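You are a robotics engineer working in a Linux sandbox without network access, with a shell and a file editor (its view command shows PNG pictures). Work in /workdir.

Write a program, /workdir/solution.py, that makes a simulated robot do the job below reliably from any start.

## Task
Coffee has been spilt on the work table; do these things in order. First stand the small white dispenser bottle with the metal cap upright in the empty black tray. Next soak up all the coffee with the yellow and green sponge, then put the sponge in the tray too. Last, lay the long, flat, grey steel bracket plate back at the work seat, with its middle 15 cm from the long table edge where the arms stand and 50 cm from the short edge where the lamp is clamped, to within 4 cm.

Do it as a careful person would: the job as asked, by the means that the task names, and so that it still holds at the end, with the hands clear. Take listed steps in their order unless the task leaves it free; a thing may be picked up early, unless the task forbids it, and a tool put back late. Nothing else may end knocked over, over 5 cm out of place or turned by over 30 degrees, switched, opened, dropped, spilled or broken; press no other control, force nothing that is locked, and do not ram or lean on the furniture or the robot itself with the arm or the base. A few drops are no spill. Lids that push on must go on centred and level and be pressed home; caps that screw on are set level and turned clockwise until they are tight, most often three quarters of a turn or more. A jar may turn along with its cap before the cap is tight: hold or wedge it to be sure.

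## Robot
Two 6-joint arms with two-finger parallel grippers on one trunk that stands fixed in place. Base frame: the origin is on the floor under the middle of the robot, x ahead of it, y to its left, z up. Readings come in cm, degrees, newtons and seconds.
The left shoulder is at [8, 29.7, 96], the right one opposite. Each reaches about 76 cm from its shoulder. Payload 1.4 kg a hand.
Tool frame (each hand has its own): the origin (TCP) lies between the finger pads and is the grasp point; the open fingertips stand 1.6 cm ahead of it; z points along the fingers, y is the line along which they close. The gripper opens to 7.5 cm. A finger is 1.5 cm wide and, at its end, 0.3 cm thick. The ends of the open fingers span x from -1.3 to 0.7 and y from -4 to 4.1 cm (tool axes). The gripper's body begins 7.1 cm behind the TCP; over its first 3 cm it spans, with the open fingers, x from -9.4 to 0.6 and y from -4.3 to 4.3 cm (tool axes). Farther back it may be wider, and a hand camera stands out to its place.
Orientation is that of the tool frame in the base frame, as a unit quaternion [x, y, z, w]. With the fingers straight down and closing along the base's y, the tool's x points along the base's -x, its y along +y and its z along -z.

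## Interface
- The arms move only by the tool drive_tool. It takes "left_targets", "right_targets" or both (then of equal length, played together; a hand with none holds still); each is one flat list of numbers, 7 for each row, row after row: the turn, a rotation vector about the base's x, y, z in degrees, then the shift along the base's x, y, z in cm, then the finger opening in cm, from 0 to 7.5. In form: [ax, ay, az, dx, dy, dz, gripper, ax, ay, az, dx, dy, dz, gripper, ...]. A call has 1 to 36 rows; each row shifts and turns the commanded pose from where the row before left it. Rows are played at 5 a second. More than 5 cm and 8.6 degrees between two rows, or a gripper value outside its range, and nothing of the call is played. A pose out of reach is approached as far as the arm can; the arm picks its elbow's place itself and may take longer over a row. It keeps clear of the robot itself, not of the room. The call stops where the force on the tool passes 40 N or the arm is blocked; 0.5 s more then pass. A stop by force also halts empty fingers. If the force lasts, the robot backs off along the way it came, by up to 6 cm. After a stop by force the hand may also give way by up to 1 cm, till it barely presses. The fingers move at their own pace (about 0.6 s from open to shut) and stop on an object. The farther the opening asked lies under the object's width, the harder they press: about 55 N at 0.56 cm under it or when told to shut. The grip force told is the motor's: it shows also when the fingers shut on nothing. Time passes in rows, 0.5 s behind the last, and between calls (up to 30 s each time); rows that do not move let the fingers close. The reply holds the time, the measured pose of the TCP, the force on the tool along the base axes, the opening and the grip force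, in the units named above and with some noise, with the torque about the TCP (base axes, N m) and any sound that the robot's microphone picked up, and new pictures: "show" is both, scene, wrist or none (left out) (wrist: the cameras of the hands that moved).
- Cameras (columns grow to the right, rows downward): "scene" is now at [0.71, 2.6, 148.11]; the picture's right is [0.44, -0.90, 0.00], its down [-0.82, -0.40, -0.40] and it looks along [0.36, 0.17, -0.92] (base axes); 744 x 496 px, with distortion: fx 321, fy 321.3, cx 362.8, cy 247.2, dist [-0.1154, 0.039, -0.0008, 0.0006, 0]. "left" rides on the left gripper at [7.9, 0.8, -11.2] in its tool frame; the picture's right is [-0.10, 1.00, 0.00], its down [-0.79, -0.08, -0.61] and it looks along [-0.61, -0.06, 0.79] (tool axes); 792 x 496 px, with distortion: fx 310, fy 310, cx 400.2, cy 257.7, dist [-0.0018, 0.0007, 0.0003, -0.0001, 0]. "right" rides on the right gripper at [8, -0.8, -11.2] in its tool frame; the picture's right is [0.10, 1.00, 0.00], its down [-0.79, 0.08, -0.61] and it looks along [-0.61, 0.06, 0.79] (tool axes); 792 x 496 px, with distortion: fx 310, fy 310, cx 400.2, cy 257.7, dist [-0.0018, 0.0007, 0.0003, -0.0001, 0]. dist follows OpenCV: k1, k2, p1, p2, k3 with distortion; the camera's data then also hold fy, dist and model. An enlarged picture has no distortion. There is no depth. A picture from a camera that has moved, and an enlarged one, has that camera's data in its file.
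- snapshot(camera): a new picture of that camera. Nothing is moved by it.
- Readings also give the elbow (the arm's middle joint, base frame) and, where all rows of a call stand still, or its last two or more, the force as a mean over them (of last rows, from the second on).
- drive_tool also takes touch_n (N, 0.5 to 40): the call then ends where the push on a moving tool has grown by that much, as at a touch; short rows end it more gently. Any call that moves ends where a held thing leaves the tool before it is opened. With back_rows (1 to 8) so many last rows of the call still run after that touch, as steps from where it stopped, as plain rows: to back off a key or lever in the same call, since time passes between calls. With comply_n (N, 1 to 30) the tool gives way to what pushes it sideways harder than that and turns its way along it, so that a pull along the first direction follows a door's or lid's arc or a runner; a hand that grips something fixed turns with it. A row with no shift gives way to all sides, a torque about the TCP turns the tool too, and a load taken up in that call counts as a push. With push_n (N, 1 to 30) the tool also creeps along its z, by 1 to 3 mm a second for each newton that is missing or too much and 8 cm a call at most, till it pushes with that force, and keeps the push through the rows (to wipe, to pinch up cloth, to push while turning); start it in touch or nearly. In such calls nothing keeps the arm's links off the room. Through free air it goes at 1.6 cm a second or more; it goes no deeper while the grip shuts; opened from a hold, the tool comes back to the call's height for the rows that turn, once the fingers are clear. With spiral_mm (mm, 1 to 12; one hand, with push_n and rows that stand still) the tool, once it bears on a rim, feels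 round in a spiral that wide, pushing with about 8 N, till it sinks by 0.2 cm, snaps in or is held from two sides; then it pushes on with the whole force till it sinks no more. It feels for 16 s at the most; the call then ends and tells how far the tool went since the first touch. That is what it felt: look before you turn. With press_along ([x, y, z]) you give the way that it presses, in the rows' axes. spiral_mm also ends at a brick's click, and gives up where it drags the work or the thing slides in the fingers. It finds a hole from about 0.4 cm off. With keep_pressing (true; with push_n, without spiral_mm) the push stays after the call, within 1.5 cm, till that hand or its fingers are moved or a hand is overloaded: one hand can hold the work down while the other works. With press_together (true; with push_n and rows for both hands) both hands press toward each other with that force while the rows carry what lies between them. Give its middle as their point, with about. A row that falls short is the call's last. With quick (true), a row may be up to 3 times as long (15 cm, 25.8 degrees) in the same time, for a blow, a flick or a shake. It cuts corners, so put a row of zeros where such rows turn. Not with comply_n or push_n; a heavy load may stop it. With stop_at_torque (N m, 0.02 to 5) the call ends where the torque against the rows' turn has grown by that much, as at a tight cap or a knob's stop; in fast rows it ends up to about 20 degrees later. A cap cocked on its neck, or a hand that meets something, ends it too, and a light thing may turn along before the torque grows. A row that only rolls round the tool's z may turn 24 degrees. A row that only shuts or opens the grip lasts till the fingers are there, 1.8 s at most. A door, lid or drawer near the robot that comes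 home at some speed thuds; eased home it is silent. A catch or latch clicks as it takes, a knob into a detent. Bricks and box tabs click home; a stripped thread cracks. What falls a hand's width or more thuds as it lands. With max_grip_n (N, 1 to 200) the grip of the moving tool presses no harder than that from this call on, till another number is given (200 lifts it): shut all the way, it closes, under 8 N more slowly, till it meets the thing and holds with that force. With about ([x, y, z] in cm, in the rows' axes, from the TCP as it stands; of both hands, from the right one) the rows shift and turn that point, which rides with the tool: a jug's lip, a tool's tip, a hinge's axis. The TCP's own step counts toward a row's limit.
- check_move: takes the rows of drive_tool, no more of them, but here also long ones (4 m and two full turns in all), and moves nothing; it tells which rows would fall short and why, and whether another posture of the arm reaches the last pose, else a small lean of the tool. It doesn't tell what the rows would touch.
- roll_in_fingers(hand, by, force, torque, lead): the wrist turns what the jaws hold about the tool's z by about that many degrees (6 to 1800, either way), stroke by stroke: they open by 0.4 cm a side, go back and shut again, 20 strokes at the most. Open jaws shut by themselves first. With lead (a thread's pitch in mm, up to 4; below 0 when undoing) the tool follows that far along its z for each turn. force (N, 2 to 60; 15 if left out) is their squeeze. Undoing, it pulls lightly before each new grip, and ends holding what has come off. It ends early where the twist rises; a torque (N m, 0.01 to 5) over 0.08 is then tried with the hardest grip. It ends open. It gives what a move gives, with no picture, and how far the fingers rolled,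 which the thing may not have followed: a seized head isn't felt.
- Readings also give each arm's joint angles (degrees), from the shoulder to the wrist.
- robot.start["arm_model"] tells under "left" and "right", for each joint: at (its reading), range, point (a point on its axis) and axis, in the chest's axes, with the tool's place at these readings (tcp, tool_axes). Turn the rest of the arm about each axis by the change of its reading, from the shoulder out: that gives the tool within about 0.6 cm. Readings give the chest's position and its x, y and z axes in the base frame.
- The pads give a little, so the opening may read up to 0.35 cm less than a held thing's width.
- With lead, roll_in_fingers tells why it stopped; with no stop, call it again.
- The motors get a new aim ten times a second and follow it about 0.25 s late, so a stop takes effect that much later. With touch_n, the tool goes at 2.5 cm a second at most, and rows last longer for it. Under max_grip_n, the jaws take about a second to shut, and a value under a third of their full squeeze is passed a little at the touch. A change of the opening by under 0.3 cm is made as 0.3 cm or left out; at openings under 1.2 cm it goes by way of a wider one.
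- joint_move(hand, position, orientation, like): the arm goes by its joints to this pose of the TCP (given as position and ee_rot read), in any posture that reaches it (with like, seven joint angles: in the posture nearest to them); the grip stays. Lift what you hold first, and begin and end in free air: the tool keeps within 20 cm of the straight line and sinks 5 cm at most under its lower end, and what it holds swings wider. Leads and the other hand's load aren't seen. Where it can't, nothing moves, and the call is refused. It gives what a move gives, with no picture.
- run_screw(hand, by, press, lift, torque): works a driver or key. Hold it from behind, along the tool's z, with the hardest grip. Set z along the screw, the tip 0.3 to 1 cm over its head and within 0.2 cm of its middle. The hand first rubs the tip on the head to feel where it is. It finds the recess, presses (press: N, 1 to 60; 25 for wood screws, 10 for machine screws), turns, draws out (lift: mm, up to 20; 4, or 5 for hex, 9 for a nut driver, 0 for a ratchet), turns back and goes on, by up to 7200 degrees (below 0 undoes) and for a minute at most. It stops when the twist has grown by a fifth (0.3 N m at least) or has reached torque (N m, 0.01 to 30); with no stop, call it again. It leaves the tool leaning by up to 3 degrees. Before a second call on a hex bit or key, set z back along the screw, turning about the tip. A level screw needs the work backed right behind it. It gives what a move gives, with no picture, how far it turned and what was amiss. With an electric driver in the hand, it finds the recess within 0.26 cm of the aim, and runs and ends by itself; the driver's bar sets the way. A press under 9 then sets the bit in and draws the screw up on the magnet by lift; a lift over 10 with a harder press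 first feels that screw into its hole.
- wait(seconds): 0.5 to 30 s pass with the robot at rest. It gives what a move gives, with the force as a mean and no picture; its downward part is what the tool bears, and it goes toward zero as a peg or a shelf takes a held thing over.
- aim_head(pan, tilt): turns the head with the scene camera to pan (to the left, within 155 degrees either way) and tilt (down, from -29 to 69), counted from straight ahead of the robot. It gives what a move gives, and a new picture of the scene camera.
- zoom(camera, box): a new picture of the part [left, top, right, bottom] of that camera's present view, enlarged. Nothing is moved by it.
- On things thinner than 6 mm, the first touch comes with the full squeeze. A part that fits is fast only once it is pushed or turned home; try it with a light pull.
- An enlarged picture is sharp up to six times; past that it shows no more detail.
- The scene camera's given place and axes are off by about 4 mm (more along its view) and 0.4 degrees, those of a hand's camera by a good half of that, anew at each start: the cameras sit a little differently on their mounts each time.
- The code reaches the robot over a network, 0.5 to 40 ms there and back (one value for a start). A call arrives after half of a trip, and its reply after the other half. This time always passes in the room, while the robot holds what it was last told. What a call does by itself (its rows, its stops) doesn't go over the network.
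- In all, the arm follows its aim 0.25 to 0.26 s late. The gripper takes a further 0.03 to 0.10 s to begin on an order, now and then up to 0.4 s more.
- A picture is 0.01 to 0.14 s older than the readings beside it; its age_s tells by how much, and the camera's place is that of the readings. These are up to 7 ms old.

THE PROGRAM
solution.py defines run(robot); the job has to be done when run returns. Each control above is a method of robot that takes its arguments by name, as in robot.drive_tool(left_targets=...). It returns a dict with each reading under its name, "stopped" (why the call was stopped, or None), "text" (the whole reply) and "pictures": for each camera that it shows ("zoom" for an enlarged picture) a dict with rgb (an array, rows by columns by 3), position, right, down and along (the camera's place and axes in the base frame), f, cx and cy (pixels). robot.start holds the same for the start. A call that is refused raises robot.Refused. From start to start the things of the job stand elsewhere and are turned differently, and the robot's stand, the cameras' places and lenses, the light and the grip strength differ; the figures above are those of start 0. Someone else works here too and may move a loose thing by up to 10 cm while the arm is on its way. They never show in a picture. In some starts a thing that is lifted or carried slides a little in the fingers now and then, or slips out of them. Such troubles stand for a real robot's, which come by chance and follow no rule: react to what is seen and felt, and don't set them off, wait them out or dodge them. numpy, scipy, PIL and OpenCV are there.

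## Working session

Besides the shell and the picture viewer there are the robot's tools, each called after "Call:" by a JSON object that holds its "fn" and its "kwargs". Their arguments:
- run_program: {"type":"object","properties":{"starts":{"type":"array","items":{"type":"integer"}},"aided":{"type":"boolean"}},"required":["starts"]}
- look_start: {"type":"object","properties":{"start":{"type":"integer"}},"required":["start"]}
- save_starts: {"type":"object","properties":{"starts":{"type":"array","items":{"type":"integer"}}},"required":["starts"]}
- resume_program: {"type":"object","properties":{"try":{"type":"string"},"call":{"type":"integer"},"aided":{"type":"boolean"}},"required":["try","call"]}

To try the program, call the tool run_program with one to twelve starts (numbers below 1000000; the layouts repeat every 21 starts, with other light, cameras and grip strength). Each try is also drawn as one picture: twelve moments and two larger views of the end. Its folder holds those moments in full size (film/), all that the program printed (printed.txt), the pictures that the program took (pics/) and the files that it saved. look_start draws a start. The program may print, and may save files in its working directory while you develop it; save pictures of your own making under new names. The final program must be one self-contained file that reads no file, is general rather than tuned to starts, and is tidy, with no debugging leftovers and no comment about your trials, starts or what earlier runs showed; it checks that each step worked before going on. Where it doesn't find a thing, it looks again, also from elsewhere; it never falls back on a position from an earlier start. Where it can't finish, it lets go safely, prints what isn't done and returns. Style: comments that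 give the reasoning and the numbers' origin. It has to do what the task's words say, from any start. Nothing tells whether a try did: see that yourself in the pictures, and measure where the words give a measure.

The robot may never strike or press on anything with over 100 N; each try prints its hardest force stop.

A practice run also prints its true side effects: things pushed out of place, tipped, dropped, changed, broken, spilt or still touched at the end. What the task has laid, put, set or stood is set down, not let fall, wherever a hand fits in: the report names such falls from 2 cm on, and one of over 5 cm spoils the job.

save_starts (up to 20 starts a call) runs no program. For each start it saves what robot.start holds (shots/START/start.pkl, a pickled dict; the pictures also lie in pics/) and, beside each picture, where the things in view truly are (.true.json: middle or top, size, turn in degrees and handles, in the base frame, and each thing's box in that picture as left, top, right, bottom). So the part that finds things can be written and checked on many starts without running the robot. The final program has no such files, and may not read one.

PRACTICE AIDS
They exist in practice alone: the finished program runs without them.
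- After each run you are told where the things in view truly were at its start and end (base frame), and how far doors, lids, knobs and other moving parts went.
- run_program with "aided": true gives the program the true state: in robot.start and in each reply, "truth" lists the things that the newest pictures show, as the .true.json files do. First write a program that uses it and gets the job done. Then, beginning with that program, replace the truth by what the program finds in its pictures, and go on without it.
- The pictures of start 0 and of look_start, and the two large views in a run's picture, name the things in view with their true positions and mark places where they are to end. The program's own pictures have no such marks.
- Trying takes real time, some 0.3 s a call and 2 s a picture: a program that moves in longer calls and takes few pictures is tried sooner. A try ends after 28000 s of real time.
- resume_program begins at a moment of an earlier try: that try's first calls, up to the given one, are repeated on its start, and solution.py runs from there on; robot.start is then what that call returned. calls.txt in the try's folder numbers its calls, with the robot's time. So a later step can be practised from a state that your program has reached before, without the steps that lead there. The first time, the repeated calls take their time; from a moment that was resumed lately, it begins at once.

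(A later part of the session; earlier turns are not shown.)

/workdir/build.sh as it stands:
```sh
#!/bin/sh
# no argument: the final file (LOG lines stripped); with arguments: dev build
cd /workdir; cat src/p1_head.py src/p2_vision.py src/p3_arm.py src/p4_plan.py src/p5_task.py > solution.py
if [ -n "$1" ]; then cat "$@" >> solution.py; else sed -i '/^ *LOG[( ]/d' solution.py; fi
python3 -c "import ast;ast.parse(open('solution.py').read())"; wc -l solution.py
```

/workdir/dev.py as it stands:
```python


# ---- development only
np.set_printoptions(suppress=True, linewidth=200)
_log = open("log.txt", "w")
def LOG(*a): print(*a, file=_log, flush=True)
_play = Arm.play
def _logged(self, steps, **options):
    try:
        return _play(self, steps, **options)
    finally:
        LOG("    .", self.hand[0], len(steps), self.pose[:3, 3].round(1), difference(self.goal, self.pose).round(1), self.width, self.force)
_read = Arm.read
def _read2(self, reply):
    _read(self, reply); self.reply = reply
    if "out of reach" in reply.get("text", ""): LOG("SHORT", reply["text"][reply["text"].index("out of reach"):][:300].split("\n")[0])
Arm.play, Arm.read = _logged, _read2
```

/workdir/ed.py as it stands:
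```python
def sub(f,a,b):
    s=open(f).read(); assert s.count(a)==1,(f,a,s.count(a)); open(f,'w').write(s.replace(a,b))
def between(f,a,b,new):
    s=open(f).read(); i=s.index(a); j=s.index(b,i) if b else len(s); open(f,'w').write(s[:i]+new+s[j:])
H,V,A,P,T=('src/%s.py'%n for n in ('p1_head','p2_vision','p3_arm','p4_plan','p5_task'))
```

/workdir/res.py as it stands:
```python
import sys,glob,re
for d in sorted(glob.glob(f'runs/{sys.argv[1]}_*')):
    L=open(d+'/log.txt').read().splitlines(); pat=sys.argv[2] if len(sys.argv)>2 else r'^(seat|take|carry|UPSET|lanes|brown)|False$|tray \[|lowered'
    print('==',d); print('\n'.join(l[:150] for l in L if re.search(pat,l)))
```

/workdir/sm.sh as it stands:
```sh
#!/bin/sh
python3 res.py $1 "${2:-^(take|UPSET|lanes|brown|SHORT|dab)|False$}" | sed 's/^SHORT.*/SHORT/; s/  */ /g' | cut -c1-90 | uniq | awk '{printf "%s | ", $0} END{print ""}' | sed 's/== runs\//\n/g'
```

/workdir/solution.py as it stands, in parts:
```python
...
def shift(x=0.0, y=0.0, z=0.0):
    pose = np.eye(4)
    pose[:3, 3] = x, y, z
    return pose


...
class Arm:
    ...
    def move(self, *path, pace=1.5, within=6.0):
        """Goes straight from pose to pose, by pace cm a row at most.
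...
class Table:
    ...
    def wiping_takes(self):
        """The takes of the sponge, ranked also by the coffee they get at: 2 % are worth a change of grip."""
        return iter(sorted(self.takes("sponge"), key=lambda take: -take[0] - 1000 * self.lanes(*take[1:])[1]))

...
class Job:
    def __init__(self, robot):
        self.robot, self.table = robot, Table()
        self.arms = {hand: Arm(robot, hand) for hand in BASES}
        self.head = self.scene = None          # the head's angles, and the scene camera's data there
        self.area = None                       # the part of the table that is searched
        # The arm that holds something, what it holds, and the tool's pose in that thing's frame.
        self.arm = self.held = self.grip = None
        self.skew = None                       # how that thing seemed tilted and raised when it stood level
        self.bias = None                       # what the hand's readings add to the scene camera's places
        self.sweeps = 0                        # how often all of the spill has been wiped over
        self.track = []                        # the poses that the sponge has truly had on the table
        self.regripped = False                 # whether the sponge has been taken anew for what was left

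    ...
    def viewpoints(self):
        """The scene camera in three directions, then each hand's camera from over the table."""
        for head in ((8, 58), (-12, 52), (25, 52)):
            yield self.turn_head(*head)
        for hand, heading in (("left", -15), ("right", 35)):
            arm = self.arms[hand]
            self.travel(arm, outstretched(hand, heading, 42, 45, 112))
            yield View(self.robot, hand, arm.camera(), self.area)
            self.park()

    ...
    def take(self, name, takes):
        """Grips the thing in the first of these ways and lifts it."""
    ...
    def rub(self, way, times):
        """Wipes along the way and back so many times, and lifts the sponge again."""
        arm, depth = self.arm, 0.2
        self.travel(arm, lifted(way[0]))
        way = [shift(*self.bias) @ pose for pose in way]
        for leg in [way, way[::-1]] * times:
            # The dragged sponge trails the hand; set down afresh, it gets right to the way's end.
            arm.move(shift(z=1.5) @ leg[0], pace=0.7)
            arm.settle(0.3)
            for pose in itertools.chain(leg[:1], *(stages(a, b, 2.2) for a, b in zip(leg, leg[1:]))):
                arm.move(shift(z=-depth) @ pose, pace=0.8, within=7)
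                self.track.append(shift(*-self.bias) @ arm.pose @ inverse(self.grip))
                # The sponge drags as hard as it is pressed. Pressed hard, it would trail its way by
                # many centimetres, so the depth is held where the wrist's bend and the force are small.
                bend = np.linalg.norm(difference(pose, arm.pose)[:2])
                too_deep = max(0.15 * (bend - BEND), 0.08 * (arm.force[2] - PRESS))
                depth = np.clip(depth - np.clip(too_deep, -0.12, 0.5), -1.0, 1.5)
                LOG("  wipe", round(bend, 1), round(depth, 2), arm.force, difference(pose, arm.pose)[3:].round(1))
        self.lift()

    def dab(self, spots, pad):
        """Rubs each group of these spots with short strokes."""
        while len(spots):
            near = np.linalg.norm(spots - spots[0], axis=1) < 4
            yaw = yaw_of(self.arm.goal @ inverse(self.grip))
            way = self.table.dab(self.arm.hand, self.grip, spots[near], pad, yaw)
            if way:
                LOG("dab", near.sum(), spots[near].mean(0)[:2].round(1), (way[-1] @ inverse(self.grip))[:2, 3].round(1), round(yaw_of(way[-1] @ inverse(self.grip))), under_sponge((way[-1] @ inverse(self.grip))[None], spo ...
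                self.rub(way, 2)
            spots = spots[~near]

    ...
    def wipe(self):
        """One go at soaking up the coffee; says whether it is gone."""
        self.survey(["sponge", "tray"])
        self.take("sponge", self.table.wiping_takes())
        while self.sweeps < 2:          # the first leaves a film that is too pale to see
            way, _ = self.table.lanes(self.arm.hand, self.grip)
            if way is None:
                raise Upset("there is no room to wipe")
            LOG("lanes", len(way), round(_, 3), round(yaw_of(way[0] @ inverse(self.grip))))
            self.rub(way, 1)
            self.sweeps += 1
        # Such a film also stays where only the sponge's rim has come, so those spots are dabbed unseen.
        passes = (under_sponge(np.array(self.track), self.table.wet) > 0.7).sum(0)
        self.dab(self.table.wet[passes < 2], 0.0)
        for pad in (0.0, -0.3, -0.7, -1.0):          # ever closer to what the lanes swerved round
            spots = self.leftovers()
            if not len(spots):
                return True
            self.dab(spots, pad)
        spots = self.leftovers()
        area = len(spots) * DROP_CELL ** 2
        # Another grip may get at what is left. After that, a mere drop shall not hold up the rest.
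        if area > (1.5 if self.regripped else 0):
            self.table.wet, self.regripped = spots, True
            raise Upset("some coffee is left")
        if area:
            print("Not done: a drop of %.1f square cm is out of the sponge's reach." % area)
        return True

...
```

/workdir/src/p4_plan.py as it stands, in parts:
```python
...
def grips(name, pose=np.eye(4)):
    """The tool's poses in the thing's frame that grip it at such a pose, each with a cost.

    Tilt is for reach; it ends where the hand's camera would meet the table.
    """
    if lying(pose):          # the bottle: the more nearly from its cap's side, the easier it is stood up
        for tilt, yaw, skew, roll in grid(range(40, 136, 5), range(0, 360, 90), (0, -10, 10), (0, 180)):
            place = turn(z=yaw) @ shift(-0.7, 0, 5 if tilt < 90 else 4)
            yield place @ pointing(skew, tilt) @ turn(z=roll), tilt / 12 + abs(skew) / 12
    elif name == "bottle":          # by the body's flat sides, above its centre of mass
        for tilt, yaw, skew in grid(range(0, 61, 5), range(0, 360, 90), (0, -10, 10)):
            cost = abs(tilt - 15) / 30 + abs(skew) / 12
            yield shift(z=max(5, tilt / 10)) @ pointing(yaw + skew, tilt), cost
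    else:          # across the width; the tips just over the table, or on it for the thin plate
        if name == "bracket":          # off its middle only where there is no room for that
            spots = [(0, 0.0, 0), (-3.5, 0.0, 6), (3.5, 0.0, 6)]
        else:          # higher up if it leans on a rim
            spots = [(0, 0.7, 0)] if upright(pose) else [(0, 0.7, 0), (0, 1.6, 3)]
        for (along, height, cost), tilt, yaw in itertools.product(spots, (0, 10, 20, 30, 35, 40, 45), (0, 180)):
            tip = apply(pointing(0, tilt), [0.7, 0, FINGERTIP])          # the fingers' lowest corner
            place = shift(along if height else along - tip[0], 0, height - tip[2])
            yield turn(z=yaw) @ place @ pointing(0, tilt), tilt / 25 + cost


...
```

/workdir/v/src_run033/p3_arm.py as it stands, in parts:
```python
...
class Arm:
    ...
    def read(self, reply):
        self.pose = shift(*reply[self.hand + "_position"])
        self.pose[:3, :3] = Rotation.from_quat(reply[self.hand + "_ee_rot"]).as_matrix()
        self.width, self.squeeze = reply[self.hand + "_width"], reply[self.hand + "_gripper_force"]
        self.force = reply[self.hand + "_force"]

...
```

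```bash
cd /workdir; awk '/^dab 19/{f=1} f{print} /^brown 0/{if(f)exit}' runs/033_start322/log.txt | cut -c1-130 | head -80; grep bias runs/033_start322/log.txt
```

```text
dab 19 [21.1  9.2] [23.1  8.2] 150 2.0
    . r 3 [37.6 20.2 81. ] [-0.5  0.9 -0.  -0.3  0.3 -1.6] 4.09 [3.8, 7.3, -1.2]
    . r 3 [36.9 19.3 82.4] [ 0.4  0.6 -0.1 -0.1  0.6 -0.2] 4.09 [2.6, 3.9, -2.5]
    . r 3 [36.  18.  82.6] [ 0.4  0.7  0.3 -0.1  0.5  0. ] 4.09 [2.0, 3.9, -2.8]
    . r 3 [35.1 17.  82.8] [ 0.6  0.8  0.3 -0.1  0.6  0.2] 4.09 [2.8, 4.3, -2.6]
    . r 3 [34.2 15.8 82.5] [ 0.4  0.9  0.1 -0.   0.6 -0.1] 4.09 [5.0, 6.0, -2.1]
    . r 3 [33.2 14.5 82.5] [ 0.   1.1 -0.1 -0.1  0.5 -0.1] 4.09 [2.2, 2.3, -1.2]
    . r 3 [32.2 13.2 82.8] [-0.3  1.4  0.2 -0.1  0.4  0.2] 4.09 [-2.7, -2.0, -1.6]
    . r 3 [31.3 12.1 83.2] [ 0.1  0.8  0.3 -0.1  0.5  0.6] 4.09 [-6.6, -6.8, -0.3]
    . r 3 [30.6 11.1 83.3] [0.6 0.4 0.2 0.1 0.6 0.7] 4.09 [-2.9, -0.9, 0.2]
    . r 3 [29.6  9.9 82.8] [0.3 0.7 0.5 0.1 0.6 0.2] 4.09 [-4.1, -4.6, -0.8]
    . r 3 [28.7  8.9 82.8] [0.8 1.1 0.1 0.1 0.7 0.2] 4.09 [-6.3, -4.9, 1.2]
    . r 4 [28.6  9.  80.4] [0.7 1.1 0.3 0.1 0.8 0.5] 4.09 [-1.8, -1.4, 1.1]
    . r 2 [28.3  7.9 78.9] [-0.8  0.9  0.3 -0.3 -0.2 -1. ] 4.09 [2.1, 2.6, -0.4]
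    . r 2 [28.5  7.9 79.4] [-0.9  0.3 -0.1 -0.1 -0.2 -0.5] 4.09 [-3.7, -2.7, -0.9]
    . r 1 [28.6  8.1 79.8] [-0.1 -0.3 -0.   0.1  0.  -0.1] 4.09 [0.6, 0.9, -2.4]
    . r 3 [28.9  8.5 79.4] [ 1.  -1.1  0.   0.4  0.3  1.2] 4.09 [-3.0, -1.7, 1.5]
  wipe 1.5 0.32 [-3.0, -1.7, 1.5] [0.4 0.3 1. ]
    . r 3 [27.4  8.1 78.4] [ 0.4 -0.8 -0.   0.5 -0.   0.4] 4.09 [3.8, 2.6, -0.8]
  wipe 0.9 0.44 [3.8, 2.6, -0.8] [ 0.5 -0.   0. ]
    . r 3 [26.   8.2 78.4] [ 0.8 -1.3 -0.1  0.7  0.1  0.4] 4.09 [5.9, 5.3, -1.8]
  wipe 1.5 0.56 [5.9, 5.3, -1.8] [0.7 0.1 0. ]
    . r 3 [24.4  8.3 78.4] [ 0.9 -1.6 -0.1  0.9  0.2  0.5] 4.09 [5.3, 4.5, -1.1]
  wipe 1.8 0.68 [5.3, 4.5, -1.1] [ 0.9  0.2 -0.1]
    . r 3 [24.   7.8 79.8] [-0.1 -0.9 -0.1  0.4 -0.3 -0.1] 4.09 [-0.2, 0.0, -3.1]
    . r 1 [23.6  8.2 80.1] [-0.  -0.3 -0.1  0.   0.1  0.2] 4.09 [0.2, -0.6, -1.3]
    . r 3 [23.7  8.7 79.1] [ 1.4 -0.8 -0.1  0.2  0.6  1.3] 4.09 [0.0, -0.8, 0.6]
  wipe 1.6 0.8 [0.0, -0.8, 0.6] [0.2 0.6 0.7]
    . r 3 [25.2  8.5 78.8] [ 1.2 -0.5 -0.  -0.1  0.4  1.2] 4.09 [-4.4, -3.4, 1.5]
  wipe 1.3 0.92 [-4.4, -3.4, 1.5] [-0.1  0.4  0.4]
    . r 3 [26.8  8.5 78.7] [ 1.2 -0.5 -0.  -0.1  0.4  1.2] 4.09 [-7.8, -6.2, 0.5]
  wipe 1.3 1.04 [-7.8, -6.2, 0.5] [-0.1  0.4  0.3]
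    . r 3 [28.5  8.7 78.6] [ 1.4 -0.3  0.  -0.   0.5  1.2] 4.09 [-3.9, -4.1, 0.2]
  wipe 1.5 1.16 [-3.9, -4.1, 0.2] [-0.   0.5  0.2]
    . r 4 [28.2  8.3 79.9] [ 0.1  0.7 -0.  -0.3  0.1  0. ] 4.09 [0.4, 0.5, -2.1]
    . r 1 [28.4  8.2 80. ] [ 0.   0.2  0.1 -0.1  0.1  0.1] 4.09 [-1.3, 0.3, -2.7]
    . r 4 [28.9  8.7 78.8] [ 1.4 -0.9 -0.   0.3  0.6  1.6] 4.09 [-0.5, 1.6, 1.5]
  wipe 1.7 1.28 [-0.5, 1.6, 1.5] [0.3 0.6 0.4]
    . r 3 [27.8  8.7 78.2] [ 1.7 -1.2 -0.3  0.9  0.6  1. ] 4.11 [4.2, 3.8, 0.3]
  wipe 2.1 1.4 [4.2, 3.8, 0.3] [ 0.9  0.6 -0.2]
    . r 3 [26.3  8.7 78.1] [ 1.9 -1.6 -0.2  1.1  0.6  1.1] 4.11 [5.4, 3.1, 0.8]
  wipe 2.4 1.5 [5.4, 3.1, 0.8] [ 1.1  0.6 -0.3]
    . r 3 [24.6  8.8 78.1] [ 2.  -1.8 -0.3  1.1  0.7  1.2] 4.11 [4.8, 3.0, 0.1]
  wipe 2.7 1.5 [4.8, 3.0, 0.1] [ 1.1  0.7 -0.3]
    . r 5 [23.8  8.  80.1] [ 0.  -0.3  0.   0.2 -0.1  0.2] 4.09 [0.8, 0.7, -1.6]
    . r 1 [23.6  8.1 80.1] [-0.1 -0.  -0.1  0.  -0.   0.2] 4.09 [-2.0, -2.5, -1.2]
    . r 4 [24.   8.6 78.3] [ 1.4 -1.3 -0.2  0.4  0.5  1.4] 4.11 [2.0, 1.7, 1.5]
  wipe 1.9 1.5 [2.0, 1.7, 1.5] [ 0.4  0.5 -0.1]
    . r 3 [25.   8.5 78.2] [ 0.9 -0.4 -0.  -0.3  0.4  1.3] 4.11 [-3.8, -3.4, 2.3]
  wipe 1.0 1.5 [-3.8, -3.4, 2.3] [-0.3  0.4 -0.2]
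    . r 3 [26.7  8.6 78.2] [ 1.  -0.3 -0.1 -0.2  0.4  1.3] 4.09 [-5.1, -4.0, 1.7]
  wipe 1.1 1.5 [-5.1, -4.0, 1.7] [-0.2  0.4 -0.2]
    . r 3 [28.3  8.6 78.2] [ 1.  -0.2 -0.1 -0.3  0.5  1.3] 4.09 [-5.6, -3.3, 1.5]
  wipe 1.1 1.5 [-5.6, -3.3, 1.5] [-0.3  0.5 -0.2]
    . r 9 [28.3  8.4 82.4] [ 0.2  0.5 -0.1 -0.3  0.3 -0.1] 4.09 [1.7, 1.4, -1.9]
carry sponge [27.  -8.5 75. ] 120
    . r 3 [28.3  5.2 82.9] [ 0.3 -0.1  0.3 -0.1  0.5  0.3] 4.09 [3.7, 4.5, -0.7]
    . r 3 [28.   1.8 82.8] [ 0.3 -0.4  0.4 -0.1  0.4  0.2] 4.09 [1.4, 1.0, -0.9]
    . r 3 [27.8 -1.7 82.8] [ 0.1 -0.5  0.6 -0.1  0.4  0.2] 4.09 [2.7, 2.2, -1.9]
    . r 3 [27.5 -5.1 82.7] [ 0.2 -0.6  0.5 -0.1  0.3  0.1] 4.09 [4.3, 3.1, -1.3]
    . r 3 [27.4 -8.4 82.6] [-0.  -0.6  0.6  0.   0.4  0. ] 4.09 [3.3, 2.1, -0.7]
tint [0.   0.16 0.29 0.36]
brown 0 []
  bias [0.3 0.1]
  bias [-0.  0.]
  bias [-0.9 -1. ]
```

```bash
cd /workdir; python3 - <<'E'
import glob,re,numpy as np
for d in sorted(glob.glob('runs/029*')+glob.glob('runs/030*')+glob.glob('runs/033*')+glob.glob('runs/028*')):
    L=open(d+'/log.txt').read().splitlines(); segs=[]; cur=None
    for l in L:
        if l.startswith('take sponge'): segs.append([l[12:],[]])
        if l.startswith(('lanes','dab')): segs.append([l[:3],[]])
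        m=re.match(r'  wipe (\S+) (\S+) \[\S+ \S+ (\S+)\]',l)
        if m: segs[-1][1].append([float(x) for x in m.groups()])
    print(d[5:],end=' ')
    for n,a in segs:
        if not a: print(n,end=' '); continue
        a=np.array(a); print(f'[{n} b{a[:,0].mean():.1f} d{a[:,1].mean():.1f}/{a[-1,1]:.1f} sat{(a[:,1]>1.49).mean():.1f} F{a[:,2].mean():.0f}]',end=' ')
    print()
E
```

```text
028_start238 left 35 [lan b3.0 d0.6/-0.0 sat0.0 F3] [lan b3.0 d0.7/0.1 sat0.0 F3] [dab b2.1 d0.9/1.2 sat0.0 F3] 
028_start239 left 10 [lan b2.7 d0.3/0.5 sat0.0 F3] left 10 [lan b3.1 d0.2/-0.0 sat0.0 F3] [lan b2.7 d0.1/0.1 sat0.0 F3] 
028_start240 left 30 [lan b2.9 d0.5/0.6 sat0.0 F4] [lan b2.9 d0.6/0.7 sat0.0 F4] 
028_start246 left 0 [lan b3.0 d-0.2/-0.0 sat0.0 F3] [lan b2.9 d-0.0/-0.0 sat0.0 F3] [dab b3.0 d-0.2/-0.3 sat0.0 F2] [dab b2.9 d0.2/-0.1 sat0.0 F3] 
028_start247 left 30 [lan b3.0 d-0.2/-0.4 sat0.0 F3] [lan b3.0 d-0.2/-0.3 sat0.0 F3] [dab b3.2 d0.0/-0.2 sat0.0 F4] [dab b3.1 d-0.1/-0.1 sat0.0 F4] [dab b3.0 d-0.1/-0.0 sat0.0 F4] [dab b2.9 d-0.1/-0.0 sat0.0 F4] [dab b2.9 d-0.0/0.1 sat0.0 F4] [dab b3.0 d-0.1/-0.1 sat0.0 F5] left 40 [dab b3.2 d0.1/0.0 sat0.0 F3] 
028_start248 left 0 [lan b3.1 d0.7/0.8 sat0.0 F5] [lan b2.9 d0.7/0.8 sat0.0 F5] 
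029_start255 left 35 [lan b2.8 d-0.2/-0.3 sat0.0 F3] [lan b2.9 d-0.2/-0.2 sat0.0 F3] [dab b3.0 d-0.3/-0.7 sat0.0 F4] 
029_start259 left 40 [lan b2.8 d0.9/0.5 sat0.1 F3] [lan b2.8 d0.9/0.2 sat0.1 F3] [dab b1.7 d1.1/1.4 sat0.2 F2] [dab b2.5 d0.7/1.0 sat0.0 F4] 
029_start267 left 0 [lan b3.0 d0.8/1.4 sat0.1 F4] [lan b2.9 d0.9/1.5 sat0.2 F4] [dab b2.5 d0.6/0.7 sat0.0 F3] 
029_start268 left 0 [lan b2.9 d0.5/0.8 sat0.0 F3] [lan b2.9 d0.4/0.9 sat0.0 F3] 
030_start276 left 0 [lan b2.8 d0.9/1.2 sat0.0 F3] [lan b2.8 d0.9/1.4 sat0.1 F3] 
030_start277 left 20 [lan b2.9 d1.1/1.5 sat0.1 F3] [lan b2.9 d1.0/1.5 sat0.1 F3] 
030_start278 left 35 [lan b2.7 d0.7/0.6 sat0.0 F3] [lan b2.9 d0.4/0.4 sat0.0 F3] [dab b2.6 d0.5/0.5 sat0.0 F3] 
030_start280 right 35 [lan b2.1 d1.2/1.5 sat0.5 F1] [lan b2.1 d1.2/1.5 sat0.5 F1] [dab b1.5 d1.1/1.5 sat0.4 F1] 
030_start281 left 10 [lan b3.0 d0.8/1.3 sat0.1 F4] [lan b3.1 d0.8/0.8 sat0.1 F4] 
030_start291 left 10 [lan b2.9 d0.6/0.5 sat0.0 F4] [lan b2.9 d0.6/0.5 sat0.0 F4] [dab b2.0 d0.5/0.9 sat0.0 F2] [dab b2.2 d0.8/1.0 sat0.0 F3] [dab b2.1 d1.0/0.8 sat0.0 F5] 
033_start247 left 0 [lan b2.6 d0.8/1.5 sat0.1 F3] [lan b2.6 d0.7/1.5 sat0.0 F3] 
033_start255 left 0 [lan b2.8 d1.0/1.5 sat0.2 F3] [lan b2.8 d1.0/1.5 sat0.2 F3] 
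033_start320 left 0 [lan b2.8 d1.1/1.5 sat0.3 F3] [lan b2.7 d1.1/1.5 sat0.2 F3] 
033_start322 right 40 [lan b2.4 d1.0/1.5 sat0.2 F2] [lan b2.5 d1.0/1.5 sat0.2 F2] [dab b2.2 d1.0/1.5 sat0.1 F2] [dab b1.6 d1.1/1.5 sat0.4 F1] 
```

```bash
cd /workdir; python3 - <<'E'
from ed import *
sub(T,"        arm, depth = self.arm, 0.2\n","        arm = self.arm\n")
sub(T,"arm.move(shift(z=-depth) @ pose, pace=0.8, within=7)","arm.move(shift(z=-self.depth) @ pose, pace=0.8, within=7)")
sub(T,"depth = np.clip(depth - np.clip(too_deep, -0.12, 0.5), -1.0, 1.5)","self.depth = np.clip(self.depth - np.clip(too_deep, -0.15, 0.5), -1.0, 2.5)")
sub(T,"round(depth, 2)","round(self.depth, 2)")
sub(T,"        self.sweeps = 0  ","        self.depth = None                      # how far the wiping hand's command lies under its way\n        self.sweeps = 0  ")
sub(T,"""        self.take("sponge", self.table.wiping_takes())
""","""        self.take("sponge", self.table.wiping_takes())
        self.depth = 0.2
""")
sub(T,"self.rub(way, 2)","self.rub(way, 3)")
sub(P,"""        for (along, height, cost), tilt, yaw in itertools.product(spots, (0, 10, 20, 30, 35, 40, 45), (0, 180)):
""","""        tilts = (0, 10, 20, 30, 35, 40, 45)
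        for (along, height, cost), tilt, yaw in itertools.product(spots, tilts, (0, 180)):
""")
E
./build.sh; python3 lint.py; awk 'length>110' solution.py; timeout 500 python3 t_plan.py | cut -c1-150;  ./build.sh dev.py
```

```text
1526 solution.py
undefined set()
0 bot l50 2.8/2.1/2.4 111 6s|W24,1.000 spo l20 7.2/2.5/2.5 1111 14s|bra l30 4.3/4.3/4.2 131 2s|
1 bot l45 3.5/3.2/2.4 111 5s|W24,1.000 spo l30 3.2/3.0/2.4 1311 14s|bra l10 3.0/3.7/3.9 111 1s|
2 bot r45 1.5/3.2/2.4 313 3s|W25,1.000 spo l30 3.3/3.0/2.5 1111 20s|bra r20 3.1/3.5/8.5 333 2s|
3 bot r30 1.9/2.2/2.4 333 6s|W18,1.000 spo l0 8.3/1.3/2.5 1111 14s|bra l10 2.7/3.8/6.2 111 1s|
4 bot r45 3.8/4.0/2.4 313 4s|W18,0.998 spo l20 6.5/1.6/2.9 1311 14s|bra l20 5.2/1.7/3.5 111 1s|
5 bot r35 2.6/3.9/2.4 313 6s|W17,1.000 spo l0 0.8/1.3/2.4 1113 22s|bra r0 1.9/2.9/6.2 333 1s|
6 bot r40 3.7/2.3/2.4 313 5s|W27,1.000 spo l35 3.8/3.8/4.1 1111 10s|spo r35 3.8/3.1/1.5 333 3s|bra r0 6.8/3.9/9.8 313 2s|
7 bot r25 2.4/2.2/2.4 333 4s|W20,0.981 spo r40 0.5/1.6/2.9 3113 15s|bra r0 3.8/4.9/7.7 313 2s|
8 bot r40 5.3/2.3/2.4 313 5s|W18,1.000 spo l0 7.1/2.5/2.0 1331 17s|bra l30 4.3/2.1/3.5 111 1s|
9 bot l45 3.6/3.2/1.8 111 7s|W24,0.942 spo l30 5.0/3.0/1.9 1311 21s|bra l0 4.7/3.8/5.8 111 1s|
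10 bot r60 1.4/1.8/2.4 313 5s|W23,1.000 spo l20 4.7/1.6/2.9 1311 14s|bra l30 4.3/4.3/3.6 131 3s|
11 bot r45 3.8/3.3/1.2 313 4s|W24,1.000 spo l45 1.2/1.4/1.8 1331 6s|bra r30 4.3/4.3/4.3 333 3s|
12 bot r55 1.8/2.5/2.4 313 4s|W27,1.000 spo l35 3.8/3.1/1.5 1111 14s|bra l0 1.1/7.6/7.0 111 0s|
13 bot l40 3.8/4.0/2.4 111 5s|W21,0.993 spo l30 2.9/3.0/2.4 1311 11s|bra l0 2.9/2.9/3.6 111 0s|
14 bot r50 2.8/2.6/1.4 313 3s|W27,1.000 spo l35 3.8/2.5/1.1 1131 12s|bra r0 4.6/1.9/14.2 313 1s|
15 bot l40 3.1/4.0/2.4 111 7s|W18,0.959 spo l0 8.3/1.5/2.9 1311 16s|bra l30 3.1/2.7/2.5 111 1s|
16 bot r35 4.1/2.3/2.4 313 6s|W18,1.000 spo l0 7.9/0.9/2.4 1131 13s|bra r20 2.7/3.4/11.4 333 2s|
17 bot r45 4.1/2.5/1.8 313 5s|W24,0.993 spo l0 8.3/1.2/2.9 1111 15s|bra l0 4.7/3.4/5.9 111 1s|
18 bot l35 4.2/3.9/2.4 111 8s|W27,0.949 spo l0 4.0/1.6/2.9 1311 17s|bra l0 1.8/2.2/2.9 111 0s|
19 bot r55 1.7/2.5/2.4 313 3s|W27,1.000 spo l35 3.8/3.1/1.5 1111 11s|bra l30 4.3/4.3/6.1 111 1s|
20 bot r55 2.1/2.5/2.4 313 3s|W27,1.000 spo l35 3.8/0.9/0.8 1131 16s|bra r35 2.8/3.1/4.3 313 1s|
1563 solution.py
```

Call:
{"fn": "run_program", "kwargs": {"starts": [320,322,280]}}

```text
start 320: the program ran to its end; ended at 437 s after 412 calls; force stops 0; side effects: none; picture: runs/034_start320/film.png
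truly, at the start (base frame, cm): alcohol dispenser middle [54.7, -24.9, 79.6], turned -117.0 degrees; parts tray top [44.3, -3.4, 75.4], turned -159.0 degrees; sponge middle [54.0, 23.7, 76.6]; steel bracket middle [27.4, -22.0, 75.1], turned -89.0 degrees; stained table front top [25.0, 12.0, 75.0], turned -90.0 degrees; black parts tray middle [44.3, -3.4, 76.1], turned -159.0 degrees; lamp switch middle [42.5, -28.6, 78.2], turned to 12.0 degrees (shut -12.0, open 12.0); pliers middle [29.9, 42.8, 75.8], turned -178.0 degrees; insulating tape middle [65.0, 12.2, 75.9], turned -90.0 degrees; torch middle [67.0, 0.2, 77.2], turned -90.0 degrees
truly, at the end (base frame, cm): alcohol dispenser middle [49.0, -2.8, 80.0], turned -71.0 degrees; parts tray top [44.3, -3.4, 75.4], turned -159.0 degrees; sponge middle [39.3, -4.2, 77.0]; steel bracket middle [30.0, 14.5, 75.1], turned -143.0 degrees; stained table front top [25.0, 12.0, 75.0], turned -90.0 degrees; keyboard flat lead end middle [37.0, 56.4, 78.3], turned to -0.0 degrees (shut -25.0, open 150.0); keyboard flat lead middle [31.7, 54.6, 77.7], turned to -0.1 degrees (shut -25.0, open 150.0); big flat screwdriver middle [31.3, 71.0, 77.0], turned 65.0 degrees; new laptop keyboard middle [35.2, 69.3, 75.6], turned -90.0 degrees; laptop top case middle [32.1, 69.0, 75.6], turned -90.0 degrees; silicone repair mat middle [40.7, 68.3, 75.4], turned -90.0 degrees; steel pry tool middle [45.4, 65.6, 75.4], turned -92.0 degrees; black plastic strip middle [47.2, 71.8, 75.7], turned -106.0 degrees; tweezers arm middle [52.0, 60.4, 76.1], turned to -0.0 degrees (shut 0.0, open 3.0); pliers middle [29.9, 42.8, 75.8], turned -178.0 degrees; steel tweezers middle [52.0, 59.9, 75.6], turned -94.0 degrees
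truly, parts that move: lamp switch turns from -12 (shut) to 12 (open) degrees: 12 at the start, 12 to 12 on the way, 12 at the end; tweezers arm turns from 0 (shut) to 3 (open) degrees: -0 at the start, -0 to -0 on the way, -0 at the end; keyboard flat lead end turns from -25 (shut) to 150 (open) degrees: -0 at the start, -0 to -0 on the way, -0 at the end; keyboard flat lead turns from -25 (shut) to 150 (open) degrees: -0.1 at the start, -0.1 to -0.1 on the way, -0.1 at the end
The job is done.

start 322: the program ran to its end; ended at 344 s after 218 calls; force stops 0; side effects: sponge tipped; picture: runs/034_start322/film.png
truly, at the start (base frame, cm): alcohol dispenser middle [46.9, -26.9, 79.6], turned 6.0 degrees; parts tray top [53.7, -4.5, 75.4], turned 97.0 degrees; sponge middle [38.8, 18.5, 76.6]; steel bracket middle [36.5, -6.0, 75.1], turned -148.0 degrees; stained table front top [25.0, 7.0, 75.0], turned -90.0 degrees; lamp switch middle [42.5, -33.6, 78.2], turned to 12.0 degrees (shut -12.0, open 12.0); pliers middle [29.9, 37.8, 75.8], turned -178.0 degrees; black parts tray middle [53.7, -4.5, 76.1], turned 97.0 degrees; keyboard flat lead middle [31.7, 49.6, 77.7], turned to -0.1 degrees (shut -25.0, open 150.0); keyboard flat lead end middle [37.0, 51.4, 78.3], turned to -0.0 degrees (shut -25.0, open 150.0)
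truly, at the end (base frame, cm): alcohol dispenser middle [51.7, -12.1, 80.0], turned 101.0 degrees; parts tray top [53.7, -4.5, 75.4], turned 97.0 degrees; sponge middle [36.9, 18.3, 78.3]; steel bracket middle [36.5, -6.0, 75.1], turned -148.0 degrees; stained table front top [25.0, 7.0, 75.0], turned -90.0 degrees; keyboard flat lead end middle [37.0, 51.4, 78.3], turned to -0.0 degrees (shut -25.0, open 150.0); big flat screwdriver middle [31.3, 66.0, 77.0], turned 65.0 degrees; keyboard flat lead middle [31.7, 49.6, 77.7], turned to -0.1 degrees (shut -25.0, open 150.0); new laptop keyboard middle [35.2, 64.3, 75.6], turned -90.0 degrees; laptop top case middle [32.1, 64.0, 75.6], turned -90.0 degrees; silicone repair mat middle [40.7, 63.3, 75.4], turned -90.0 degrees; steel pry tool middle [45.4, 60.6, 75.4], turned -92.0 degrees; black plastic strip middle [47.2, 66.8, 75.7], turned -106.0 degrees; tweezers arm middle [52.0, 55.4, 76.1], turned to -0.0 degrees (shut 0.0, open 3.0); steel tweezers middle [52.0, 54.9, 75.6], turned -94.0 degrees; grey plastic strip middle [53.2, 65.8, 75.6], turned -97.0 degrees
truly, parts that move: lamp switch turns from -12 (shut) to 12 (open) degrees: 12 at the start, 12 to 12 on the way, 12 at the end; keyboard flat lead turns from -25 (shut) to 150 (open) degrees: -0.1 at the start, -0.1 to -0.1 on the way, -0.1 at the end; keyboard flat lead end turns from -25 (shut) to 150 (open) degrees: -0 at the start, -0 to -0 on the way, -0 at the end; tweezers arm turns from 0 (shut) to 3 (open) degrees: -0 at the start, -0 to -0 on the way, -0 at the end
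Beginning the step again: the sponge is no longer where it was
Beginning the step again: the sponge is no longer where it was
Beginning the step again: the sponge is no longer where it was
Beginning the step again: the sponge is no longer where it was
Beginning the step again: the sponge is no longer where it was
Beginning the step again: the sponge is no longer where it was
Beginning the step again: the sponge is no longer where it was
Beginning the step again: the sponge is no longer where it was
Stopped: it went wrong too often. Not done: soaking up the coffee; putting the sponge in the tray; laying the bracket at the work seat; checking that all has stayed in place.

start 280: the program ran to its end; ended at 495 s after 472 calls; force stops 1, the hardest at 40 N; side effects: none; picture: runs/034_start280/film.png
truly, at the start (base frame, cm): alcohol dispenser middle [46.9, -26.9, 79.6], turned 6.0 degrees; parts tray top [53.7, -4.5, 75.4], turned 97.0 degrees; sponge middle [38.8, 18.5, 76.6]; steel bracket middle [36.5, -6.0, 75.1], turned -148.0 degrees; stained table front top [25.0, 7.0, 75.0], turned -90.0 degrees; lamp switch middle [42.5, -33.6, 78.2], turned to 12.0 degrees (shut -12.0, open 12.0); pliers middle [29.9, 37.8, 75.8], turned -178.0 degrees; black parts tray middle [53.7, -4.5, 76.1], turned 97.0 degrees; keyboard flat lead middle [31.7, 49.6, 77.7], turned to -0.1 degrees (shut -25.0, open 150.0); keyboard flat lead end middle [37.0, 51.4, 78.3], turned to -0.0 degrees (shut -25.0, open 150.0)
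truly, at the end (base frame, cm): alcohol dispenser middle [52.4, -11.5, 80.0], turned 11.0 degrees; parts tray top [53.7, -4.5, 75.4], turned 97.0 degrees; sponge middle [53.5, -1.7, 77.0]; steel bracket middle [30.3, 9.3, 75.1], turned -129.0 degrees; stained table front top [25.0, 7.0, 75.0], turned -90.0 degrees; keyboard flat lead end middle [37.0, 51.4, 78.3], turned to -0.0 degrees (shut -25.0, open 150.0); big flat screwdriver middle [31.3, 66.0, 77.0], turned 65.0 degrees; keyboard flat lead middle [31.7, 49.6, 77.7], turned to -0.1 degrees (shut -25.0, open 150.0); new laptop keyboard middle [35.2, 64.3, 75.6], turned -90.0 degrees; laptop top case middle [32.1, 64.0, 75.6], turned -90.0 degrees; silicone repair mat middle [40.7, 63.3, 75.4], turned -90.0 degrees; steel pry tool middle [45.4, 60.6, 75.4], turned -92.0 degrees; black plastic strip middle [47.2, 66.8, 75.7], turned -106.0 degrees; tweezers arm middle [52.0, 55.4, 76.1], turned to -0.0 degrees (shut 0.0, open 3.0); steel tweezers middle [52.0, 54.9, 75.6], turned -94.0 degrees; grey plastic strip middle [53.2, 65.8, 75.6], turned -97.0 degrees
truly, parts that move: lamp switch turns from -12 (shut) to 12 (open) degrees: 12 at the start, 12 to 12 on the way, 12 at the end; keyboard flat lead turns from -25 (shut) to 150 (open) degrees: -0.1 at the start, -0.1 to -0.1 on the way, -0.1 at the end; keyboard flat lead end turns from -25 (shut) to 150 (open) degrees: -0 at the start, -0 to -0 on the way, -0 at the end; tweezers arm turns from 0 (shut) to 3 (open) degrees: -0 at the start, -0 to -0 on the way, -0 at the end
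Beginning the step again: the bottle is no longer where it was
Beginning the step again: stopped in row 3 (right hand): the force on the tool passed its limit at 40 N (the readings are from after the stop); the commanded pose is now the measured one
The job is done.
```

```bash
cd /workdir; ./sm.sh 034; awk '/^take sponge/{f=1} f{print} /^UPSET/{if(f)exit}' runs/034_start322/log.txt | cut -c1-130 | head -60; echo; grep -B25 -A8 "^UPSET stopped" runs/034_start280/log.txt | cut -c1-130
```

```text
034_start280 | take bottle right 25 |  sight -0.09 False | UPSET the bottle is no longer where it was | take bottle right 25 | take sponge right 40 | lanes 25 0.995 120 | dab 7 [28.7 1.4] [29.2 2.4] 60 2.2 | UPSET stopped in row 3 (right hand): the force on the tool passed its limit at 40 N (the r | take sponge right 40 | brown 0 [] | SHORT | take bracket right 0 | 
034_start320 | take bottle right 35 | take sponge left 0 | lanes 25 0.997 150 | dab 1 [20.5 13.9] [22.5 13.9] -180 2.5 | brown 0 [] | take bracket right 0 | SHORT | 
034_start322 | take bottle right 25 | take sponge right 40 |  sight None False | UPSET the sponge is no longer where it was | take sponge right 40 |  sight -0.22 False | UPSET the sponge is no longer where it was | take sponge right 40 |  sight -0.2 False | UPSET the sponge is no longer where it was | take sponge right 35 |  sight -0.22 False | UPSET the sponge is no longer where it was | take sponge right 40 |  sight -0.23 False | UPSET the sponge is no longer where it was | take sponge right 40 |  sight -0.23 False | UPSET the sponge is no longer where it was | take sponge right 35 |  sight -0.23 False | UPSET the sponge is no longer where it was | take sponge left 0 |  sight -0.11 False | UPSET the sponge is no longer where it was | 
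take sponge right 40
    . r 3 [ 24.2 -47.   95.3] [ 3.3  3.8 -0.3 -2.3 -0.9  0.3] 7.48 [-4.3, 2.5, -2.3]
    . r 17 [33.4 -3.2 87.5] [-5.5  1.1 -0.1 -2.2 -1.2  0.6] 7.48 [-2.8, -3.2, 1.3]
    . r 6 [39.  11.7 85.2] [-4.5 -2.6 -1.  -1.9 -1.   0.9] 7.48 [-8.6, -8.1, -0.6]
    . r 1 [39.1 11.7 85.3] [-4.5 -2.8 -1.1 -1.9 -1.   1. ] 7.48 [-4.3, -4.3, -0.8]
    . r 4 [40.8 12.8 84.2] [-0.4 -0.1  0.4 -0.1  0.2 -0.1] 7.48 [-7.7, -6.1, -0.9]
  fit sponge right 0.91
  sight -0.23 [-0.8 -0.8 -1.6 -0.4  1.7  0.9]
  off 9.0 -0.3
    . r 3 [39.7 15.4 84. ] [ 0.4  0.7  0.8 -0.3  0.1 -0. ] 7.48 [-5.3, -6.9, 0.9]
  fit sponge right 0.93
  sight -0.21 [ 0.6  0.1 -0.1 -0.2 -0.   0. ]
  off 7.4 -0.16
    . r 3 [39.  17.  81.7] [-0.1  0.6  0.8 -0.2 -0.1 -0. ] 7.48 [-7.7, -8.6, 0.7]
    . r 1 [39.2 17.2 81.3] [ 0.   0.4 -0.1 -0.   0.1 -0.4] 7.48 [-8.1, -10.2, -0.1]
    . r 1 [39.3 17.2 81.4] [-0.   0.1 -0.1  0.1  0.1 -0.3] 7.48 [0.5, 0.5, -0.9]
    . r 1 [39.2 17.1 81.4] [-0.2  0.3 -0.1  0.   0.1 -0.3] 7.48 [10.6, 10.3, -1.6]
    . r 1 [39.1 16.8 81.5] [-0.4  0.2  0.  -0.1 -0.3 -0.3] 7.48 [10.2, 10.6, -1.4]
    . r 1 [39.2 17.  81.8] [-0.2 -0.1 -0.  -0.  -0.1  0.1] 7.48 [-2.5, -4.7, -1.9]
  fit sponge right 0.9
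  sight -0.22 [ 0.5 -0.2 -0.3 -0.1  0.1  0.1]
  off 4.4 0.05
    . r 2 [39.  18.1 82.1] [ 1.1 -1.   0.3  0.2  0.1  1.4] 7.48 [-0.9, -2.1, 0.8]
    . r 3 [38.9 18.3 80.8] [ 0.  -0.3 -0.3  0.1  0.3  0.1] 7.48 [6.1, 6.2, -0.2]
    . r 1 [38.6 17.8 80. ] [-0.8  0.5 -0.3 -0.2 -0.2 -0.8] 7.48 [8.9, 8.3, -0.7]
    . r 2 [38.8 17.9 80.3] [-0.4 -0.   0.  -0.  -0.1 -0.4] 7.48 [4.3, 3.9, -1.3]
    . r 1 [38.7 18.  80.5] [-0.2  0.5  0.2 -0.2 -0.  -0.2] 7.48 [-7.6, -7.3, -1.0]
    . r 1 [38.7 18.1 80.7] [-0.   0.2  0.3 -0.1  0.1 -0.1] 7.48 [2.2, 1.3, -2.9]
  fit sponge right 0.91
  sight -0.23 [ 0.1  0.   0.2 -0.1  0.   0. ]
  off 3.0 -0.01
    . r 3 [38.5 19.8 80.1] [ 1.1 -0.4  0.2  0.3 -0.   1.6] 7.48 [1.2, -0.3, 1.9]
    . r 3 [38.1 20.1 79. ] [ 0.6  0.3  0.3 -0.1  0.3  0.5] 7.48 [-8.0, -10.7, 3.9]
    . r 1 [38.  20.1 78.6] [ 0.3  0.5  0.  -0.2  0.2  0.1] 7.48 [-2.2, -3.6, 3.6]
    . r 1 [38.2 19.8 78. ] [-0.3 -0.  -0.3 -0.  -0.1 -0.5] 7.48 [2.0, 1.2, 1.4]
    . r 1 [38.3 19.8 78. ] [-0.4 -0.6  0.1  0.1 -0.  -0.5] 7.48 [-2.9, -3.4, 0.3]
    . r 1 [38.3 19.8 77.9] [-0.4 -0.2 -0.2  0.1 -0.1 -0.6] 7.48 [5.5, 5.4, 0.1]
    . r 1 [38.2 19.7 78. ] [-0.6 -0.1 -0.1 -0.  -0.1 -0.5] 7.48 [4.2, 5.7, -2.6]
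  fit sponge right 0.25
  sight None False
UPSET the sponge is no longer where it was

    . r 3 [29.   3.7 77.6] [ 1.4 -1.5 -0.2  0.6  0.4  1.3] 4.06 [-2.2, -4.8, 4.6]
  wipe 2.1 1.83 [-2.2, -4.8, 4.6] [ 0.6  0.4 -0.4]
    . r 3 [29.5  5.3 77.6] [ 1.4 -1.9 -0.4  0.8  0.3  1.5] 4.06 [-3.3, -6.3, 5.5]
  wipe 2.4 1.95 [-3.3, -6.3, 5.5] [ 0.8  0.3 -0.4]
    . r 3 [29.8  6.9 77.6] [ 1.4 -2.1 -0.5  0.9  0.2  1.6] 4.06 [-3.2, -5.4, 6.6]
  wipe 2.5 1.98 [-3.2, -5.4, 6.6] [ 0.9  0.2 -0.4]
    . r 5 [29.2  6.3 79.2] [-0.5 -0.6 -0.3  0.3 -0.3 -0.2] 4.06 [0.6, 0.4, -3.4]
    . r 1 [29.   6.8 79.5] [-0.2 -0.1 -0.   0.1  0.1  0. ] 4.06 [1.8, 1.7, -3.8]
    . r 5 [29.4  7.6 77.8] [ 1.6 -1.1  0.1  0.5  0.9  1.8] 4.06 [-0.8, -0.8, 4.7]
  wipe 1.9 2.13 [-0.8, -0.8, 4.7] [ 0.5  0.9 -0.2]
    . r 3 [29.4  7.1 77.8] [ 4.  -2.1  0.1  0.8  2.1  2. ] 4.06 [2.1, 4.2, 0.8]
  wipe 4.5 1.96 [2.1, 4.2, 0.8] [ 0.8  2.1 -0.2]
    . r 3 [28.9  5.4 77.8] [ 3.8 -1.7  0.1  0.5  2.   1.8] 4.06 [2.4, 4.3, -1.3]
  wipe 4.1 1.83 [2.4, 4.3, -1.3] [ 0.5  2.  -0.1]
    . r 3 [28.6  3.6 77.8] [ 3.5 -1.6  0.2  0.6  1.9  1.7] 4.06 [-0.2, 5.5, 0.6]
  wipe 3.9 1.74 [-0.2, 5.5, 0.6] [ 0.6  1.9 -0.1]
    . r 5 [27.7  2.1 79.7] [ 0.5  0.4  0.2 -0.4  0.4  0.3] 4.06 [0.2, 0.6, -3.8]
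    . r 1 [28.1  1.9 79.8] [0.2 0.1 0.3 0.  0.1 0.3] 4.06 [-0.6, 0.7, -2.6]
    . r 1 [28.3  1.9 79.8] [ 0.7 -0.7 -0.   0.2  0.2  0.4] 4.06 [0.9, 1.6, 0.0]
    . r 1 [28.1  1.8 79.6] [ 0.  -0.2  0.   0.1  0.   0.1] 4.06 [-2.0, -3.9, 1.3]
    . r 5 [28.5  2.2 77.4] [ 1.1 -0.9 -0.1  0.4  0.5  1.2] 4.06 [-2.4, -4.8, 11.3]
  wipe 1.4 1.4 [-2.4, -4.8, 11.3] [ 0.4  0.5 -0.5]
    . r 3 [28.5  2.8 77.5] [-0.3  0.  -0.2  0.2 -0.6  0.9] 4.06 [-4.3, -10.1, 13.3]
  wipe 0.3 0.9 [-4.3, -10.1, 13.3] [ 0.2 -0.6 -0.5]
    . r 3 [28.7  3.  77.6] [0. 0. 0. 0. 0. 0.] 4.06 [0.3, -0.5, 1.2]
UPSET stopped in row 3 (right hand): the force on the tool passed its limit at 40 N (the readings are from after the stop); the co
    . r 3 [28.7  3.1 77.6] [0. 0. 0. 0. 0. 0.] 4.06 [0.0, -0.5, 2.6]
    . r 9 [28.4  2.6 82.9] [-1.   0.2 -0.  -0.2 -0.4 -0.8] 4.06 [-0.4, 1.2, -3.0]
    . r 2 [28.6  3.  83.6] [-0.3  0.1 -0.1 -0.  -0.  -0.1] 4.06 [1.0, 1.1, -2.4]
carry sponge [33.   9.2 75. ] 90
    . r 3 [29.5  4.5 84.4] [ 0.9 -0.1 -0.1 -0.1  0.3  0.8] 4.06 [-4.3, -4.3, 1.4]
    . r 3 [30.5  5.8 83.9] [ 1.2 -0.1 -0.4 -0.   0.2  0.2] 4.06 [-3.3, -2.4, 0.8]
    . r 3 [31.5  7.1 83.8] [ 0.7  0.2 -0.2  0.   0.3  0.1] 4.06 [-3.4, -2.2, 0.1]
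    . r 3 [32.4  8.5 83.7] [ 1.   0.1 -0.2  0.   0.4  0. ] 4.06 [-6.0, -4.2, 0.3]
```

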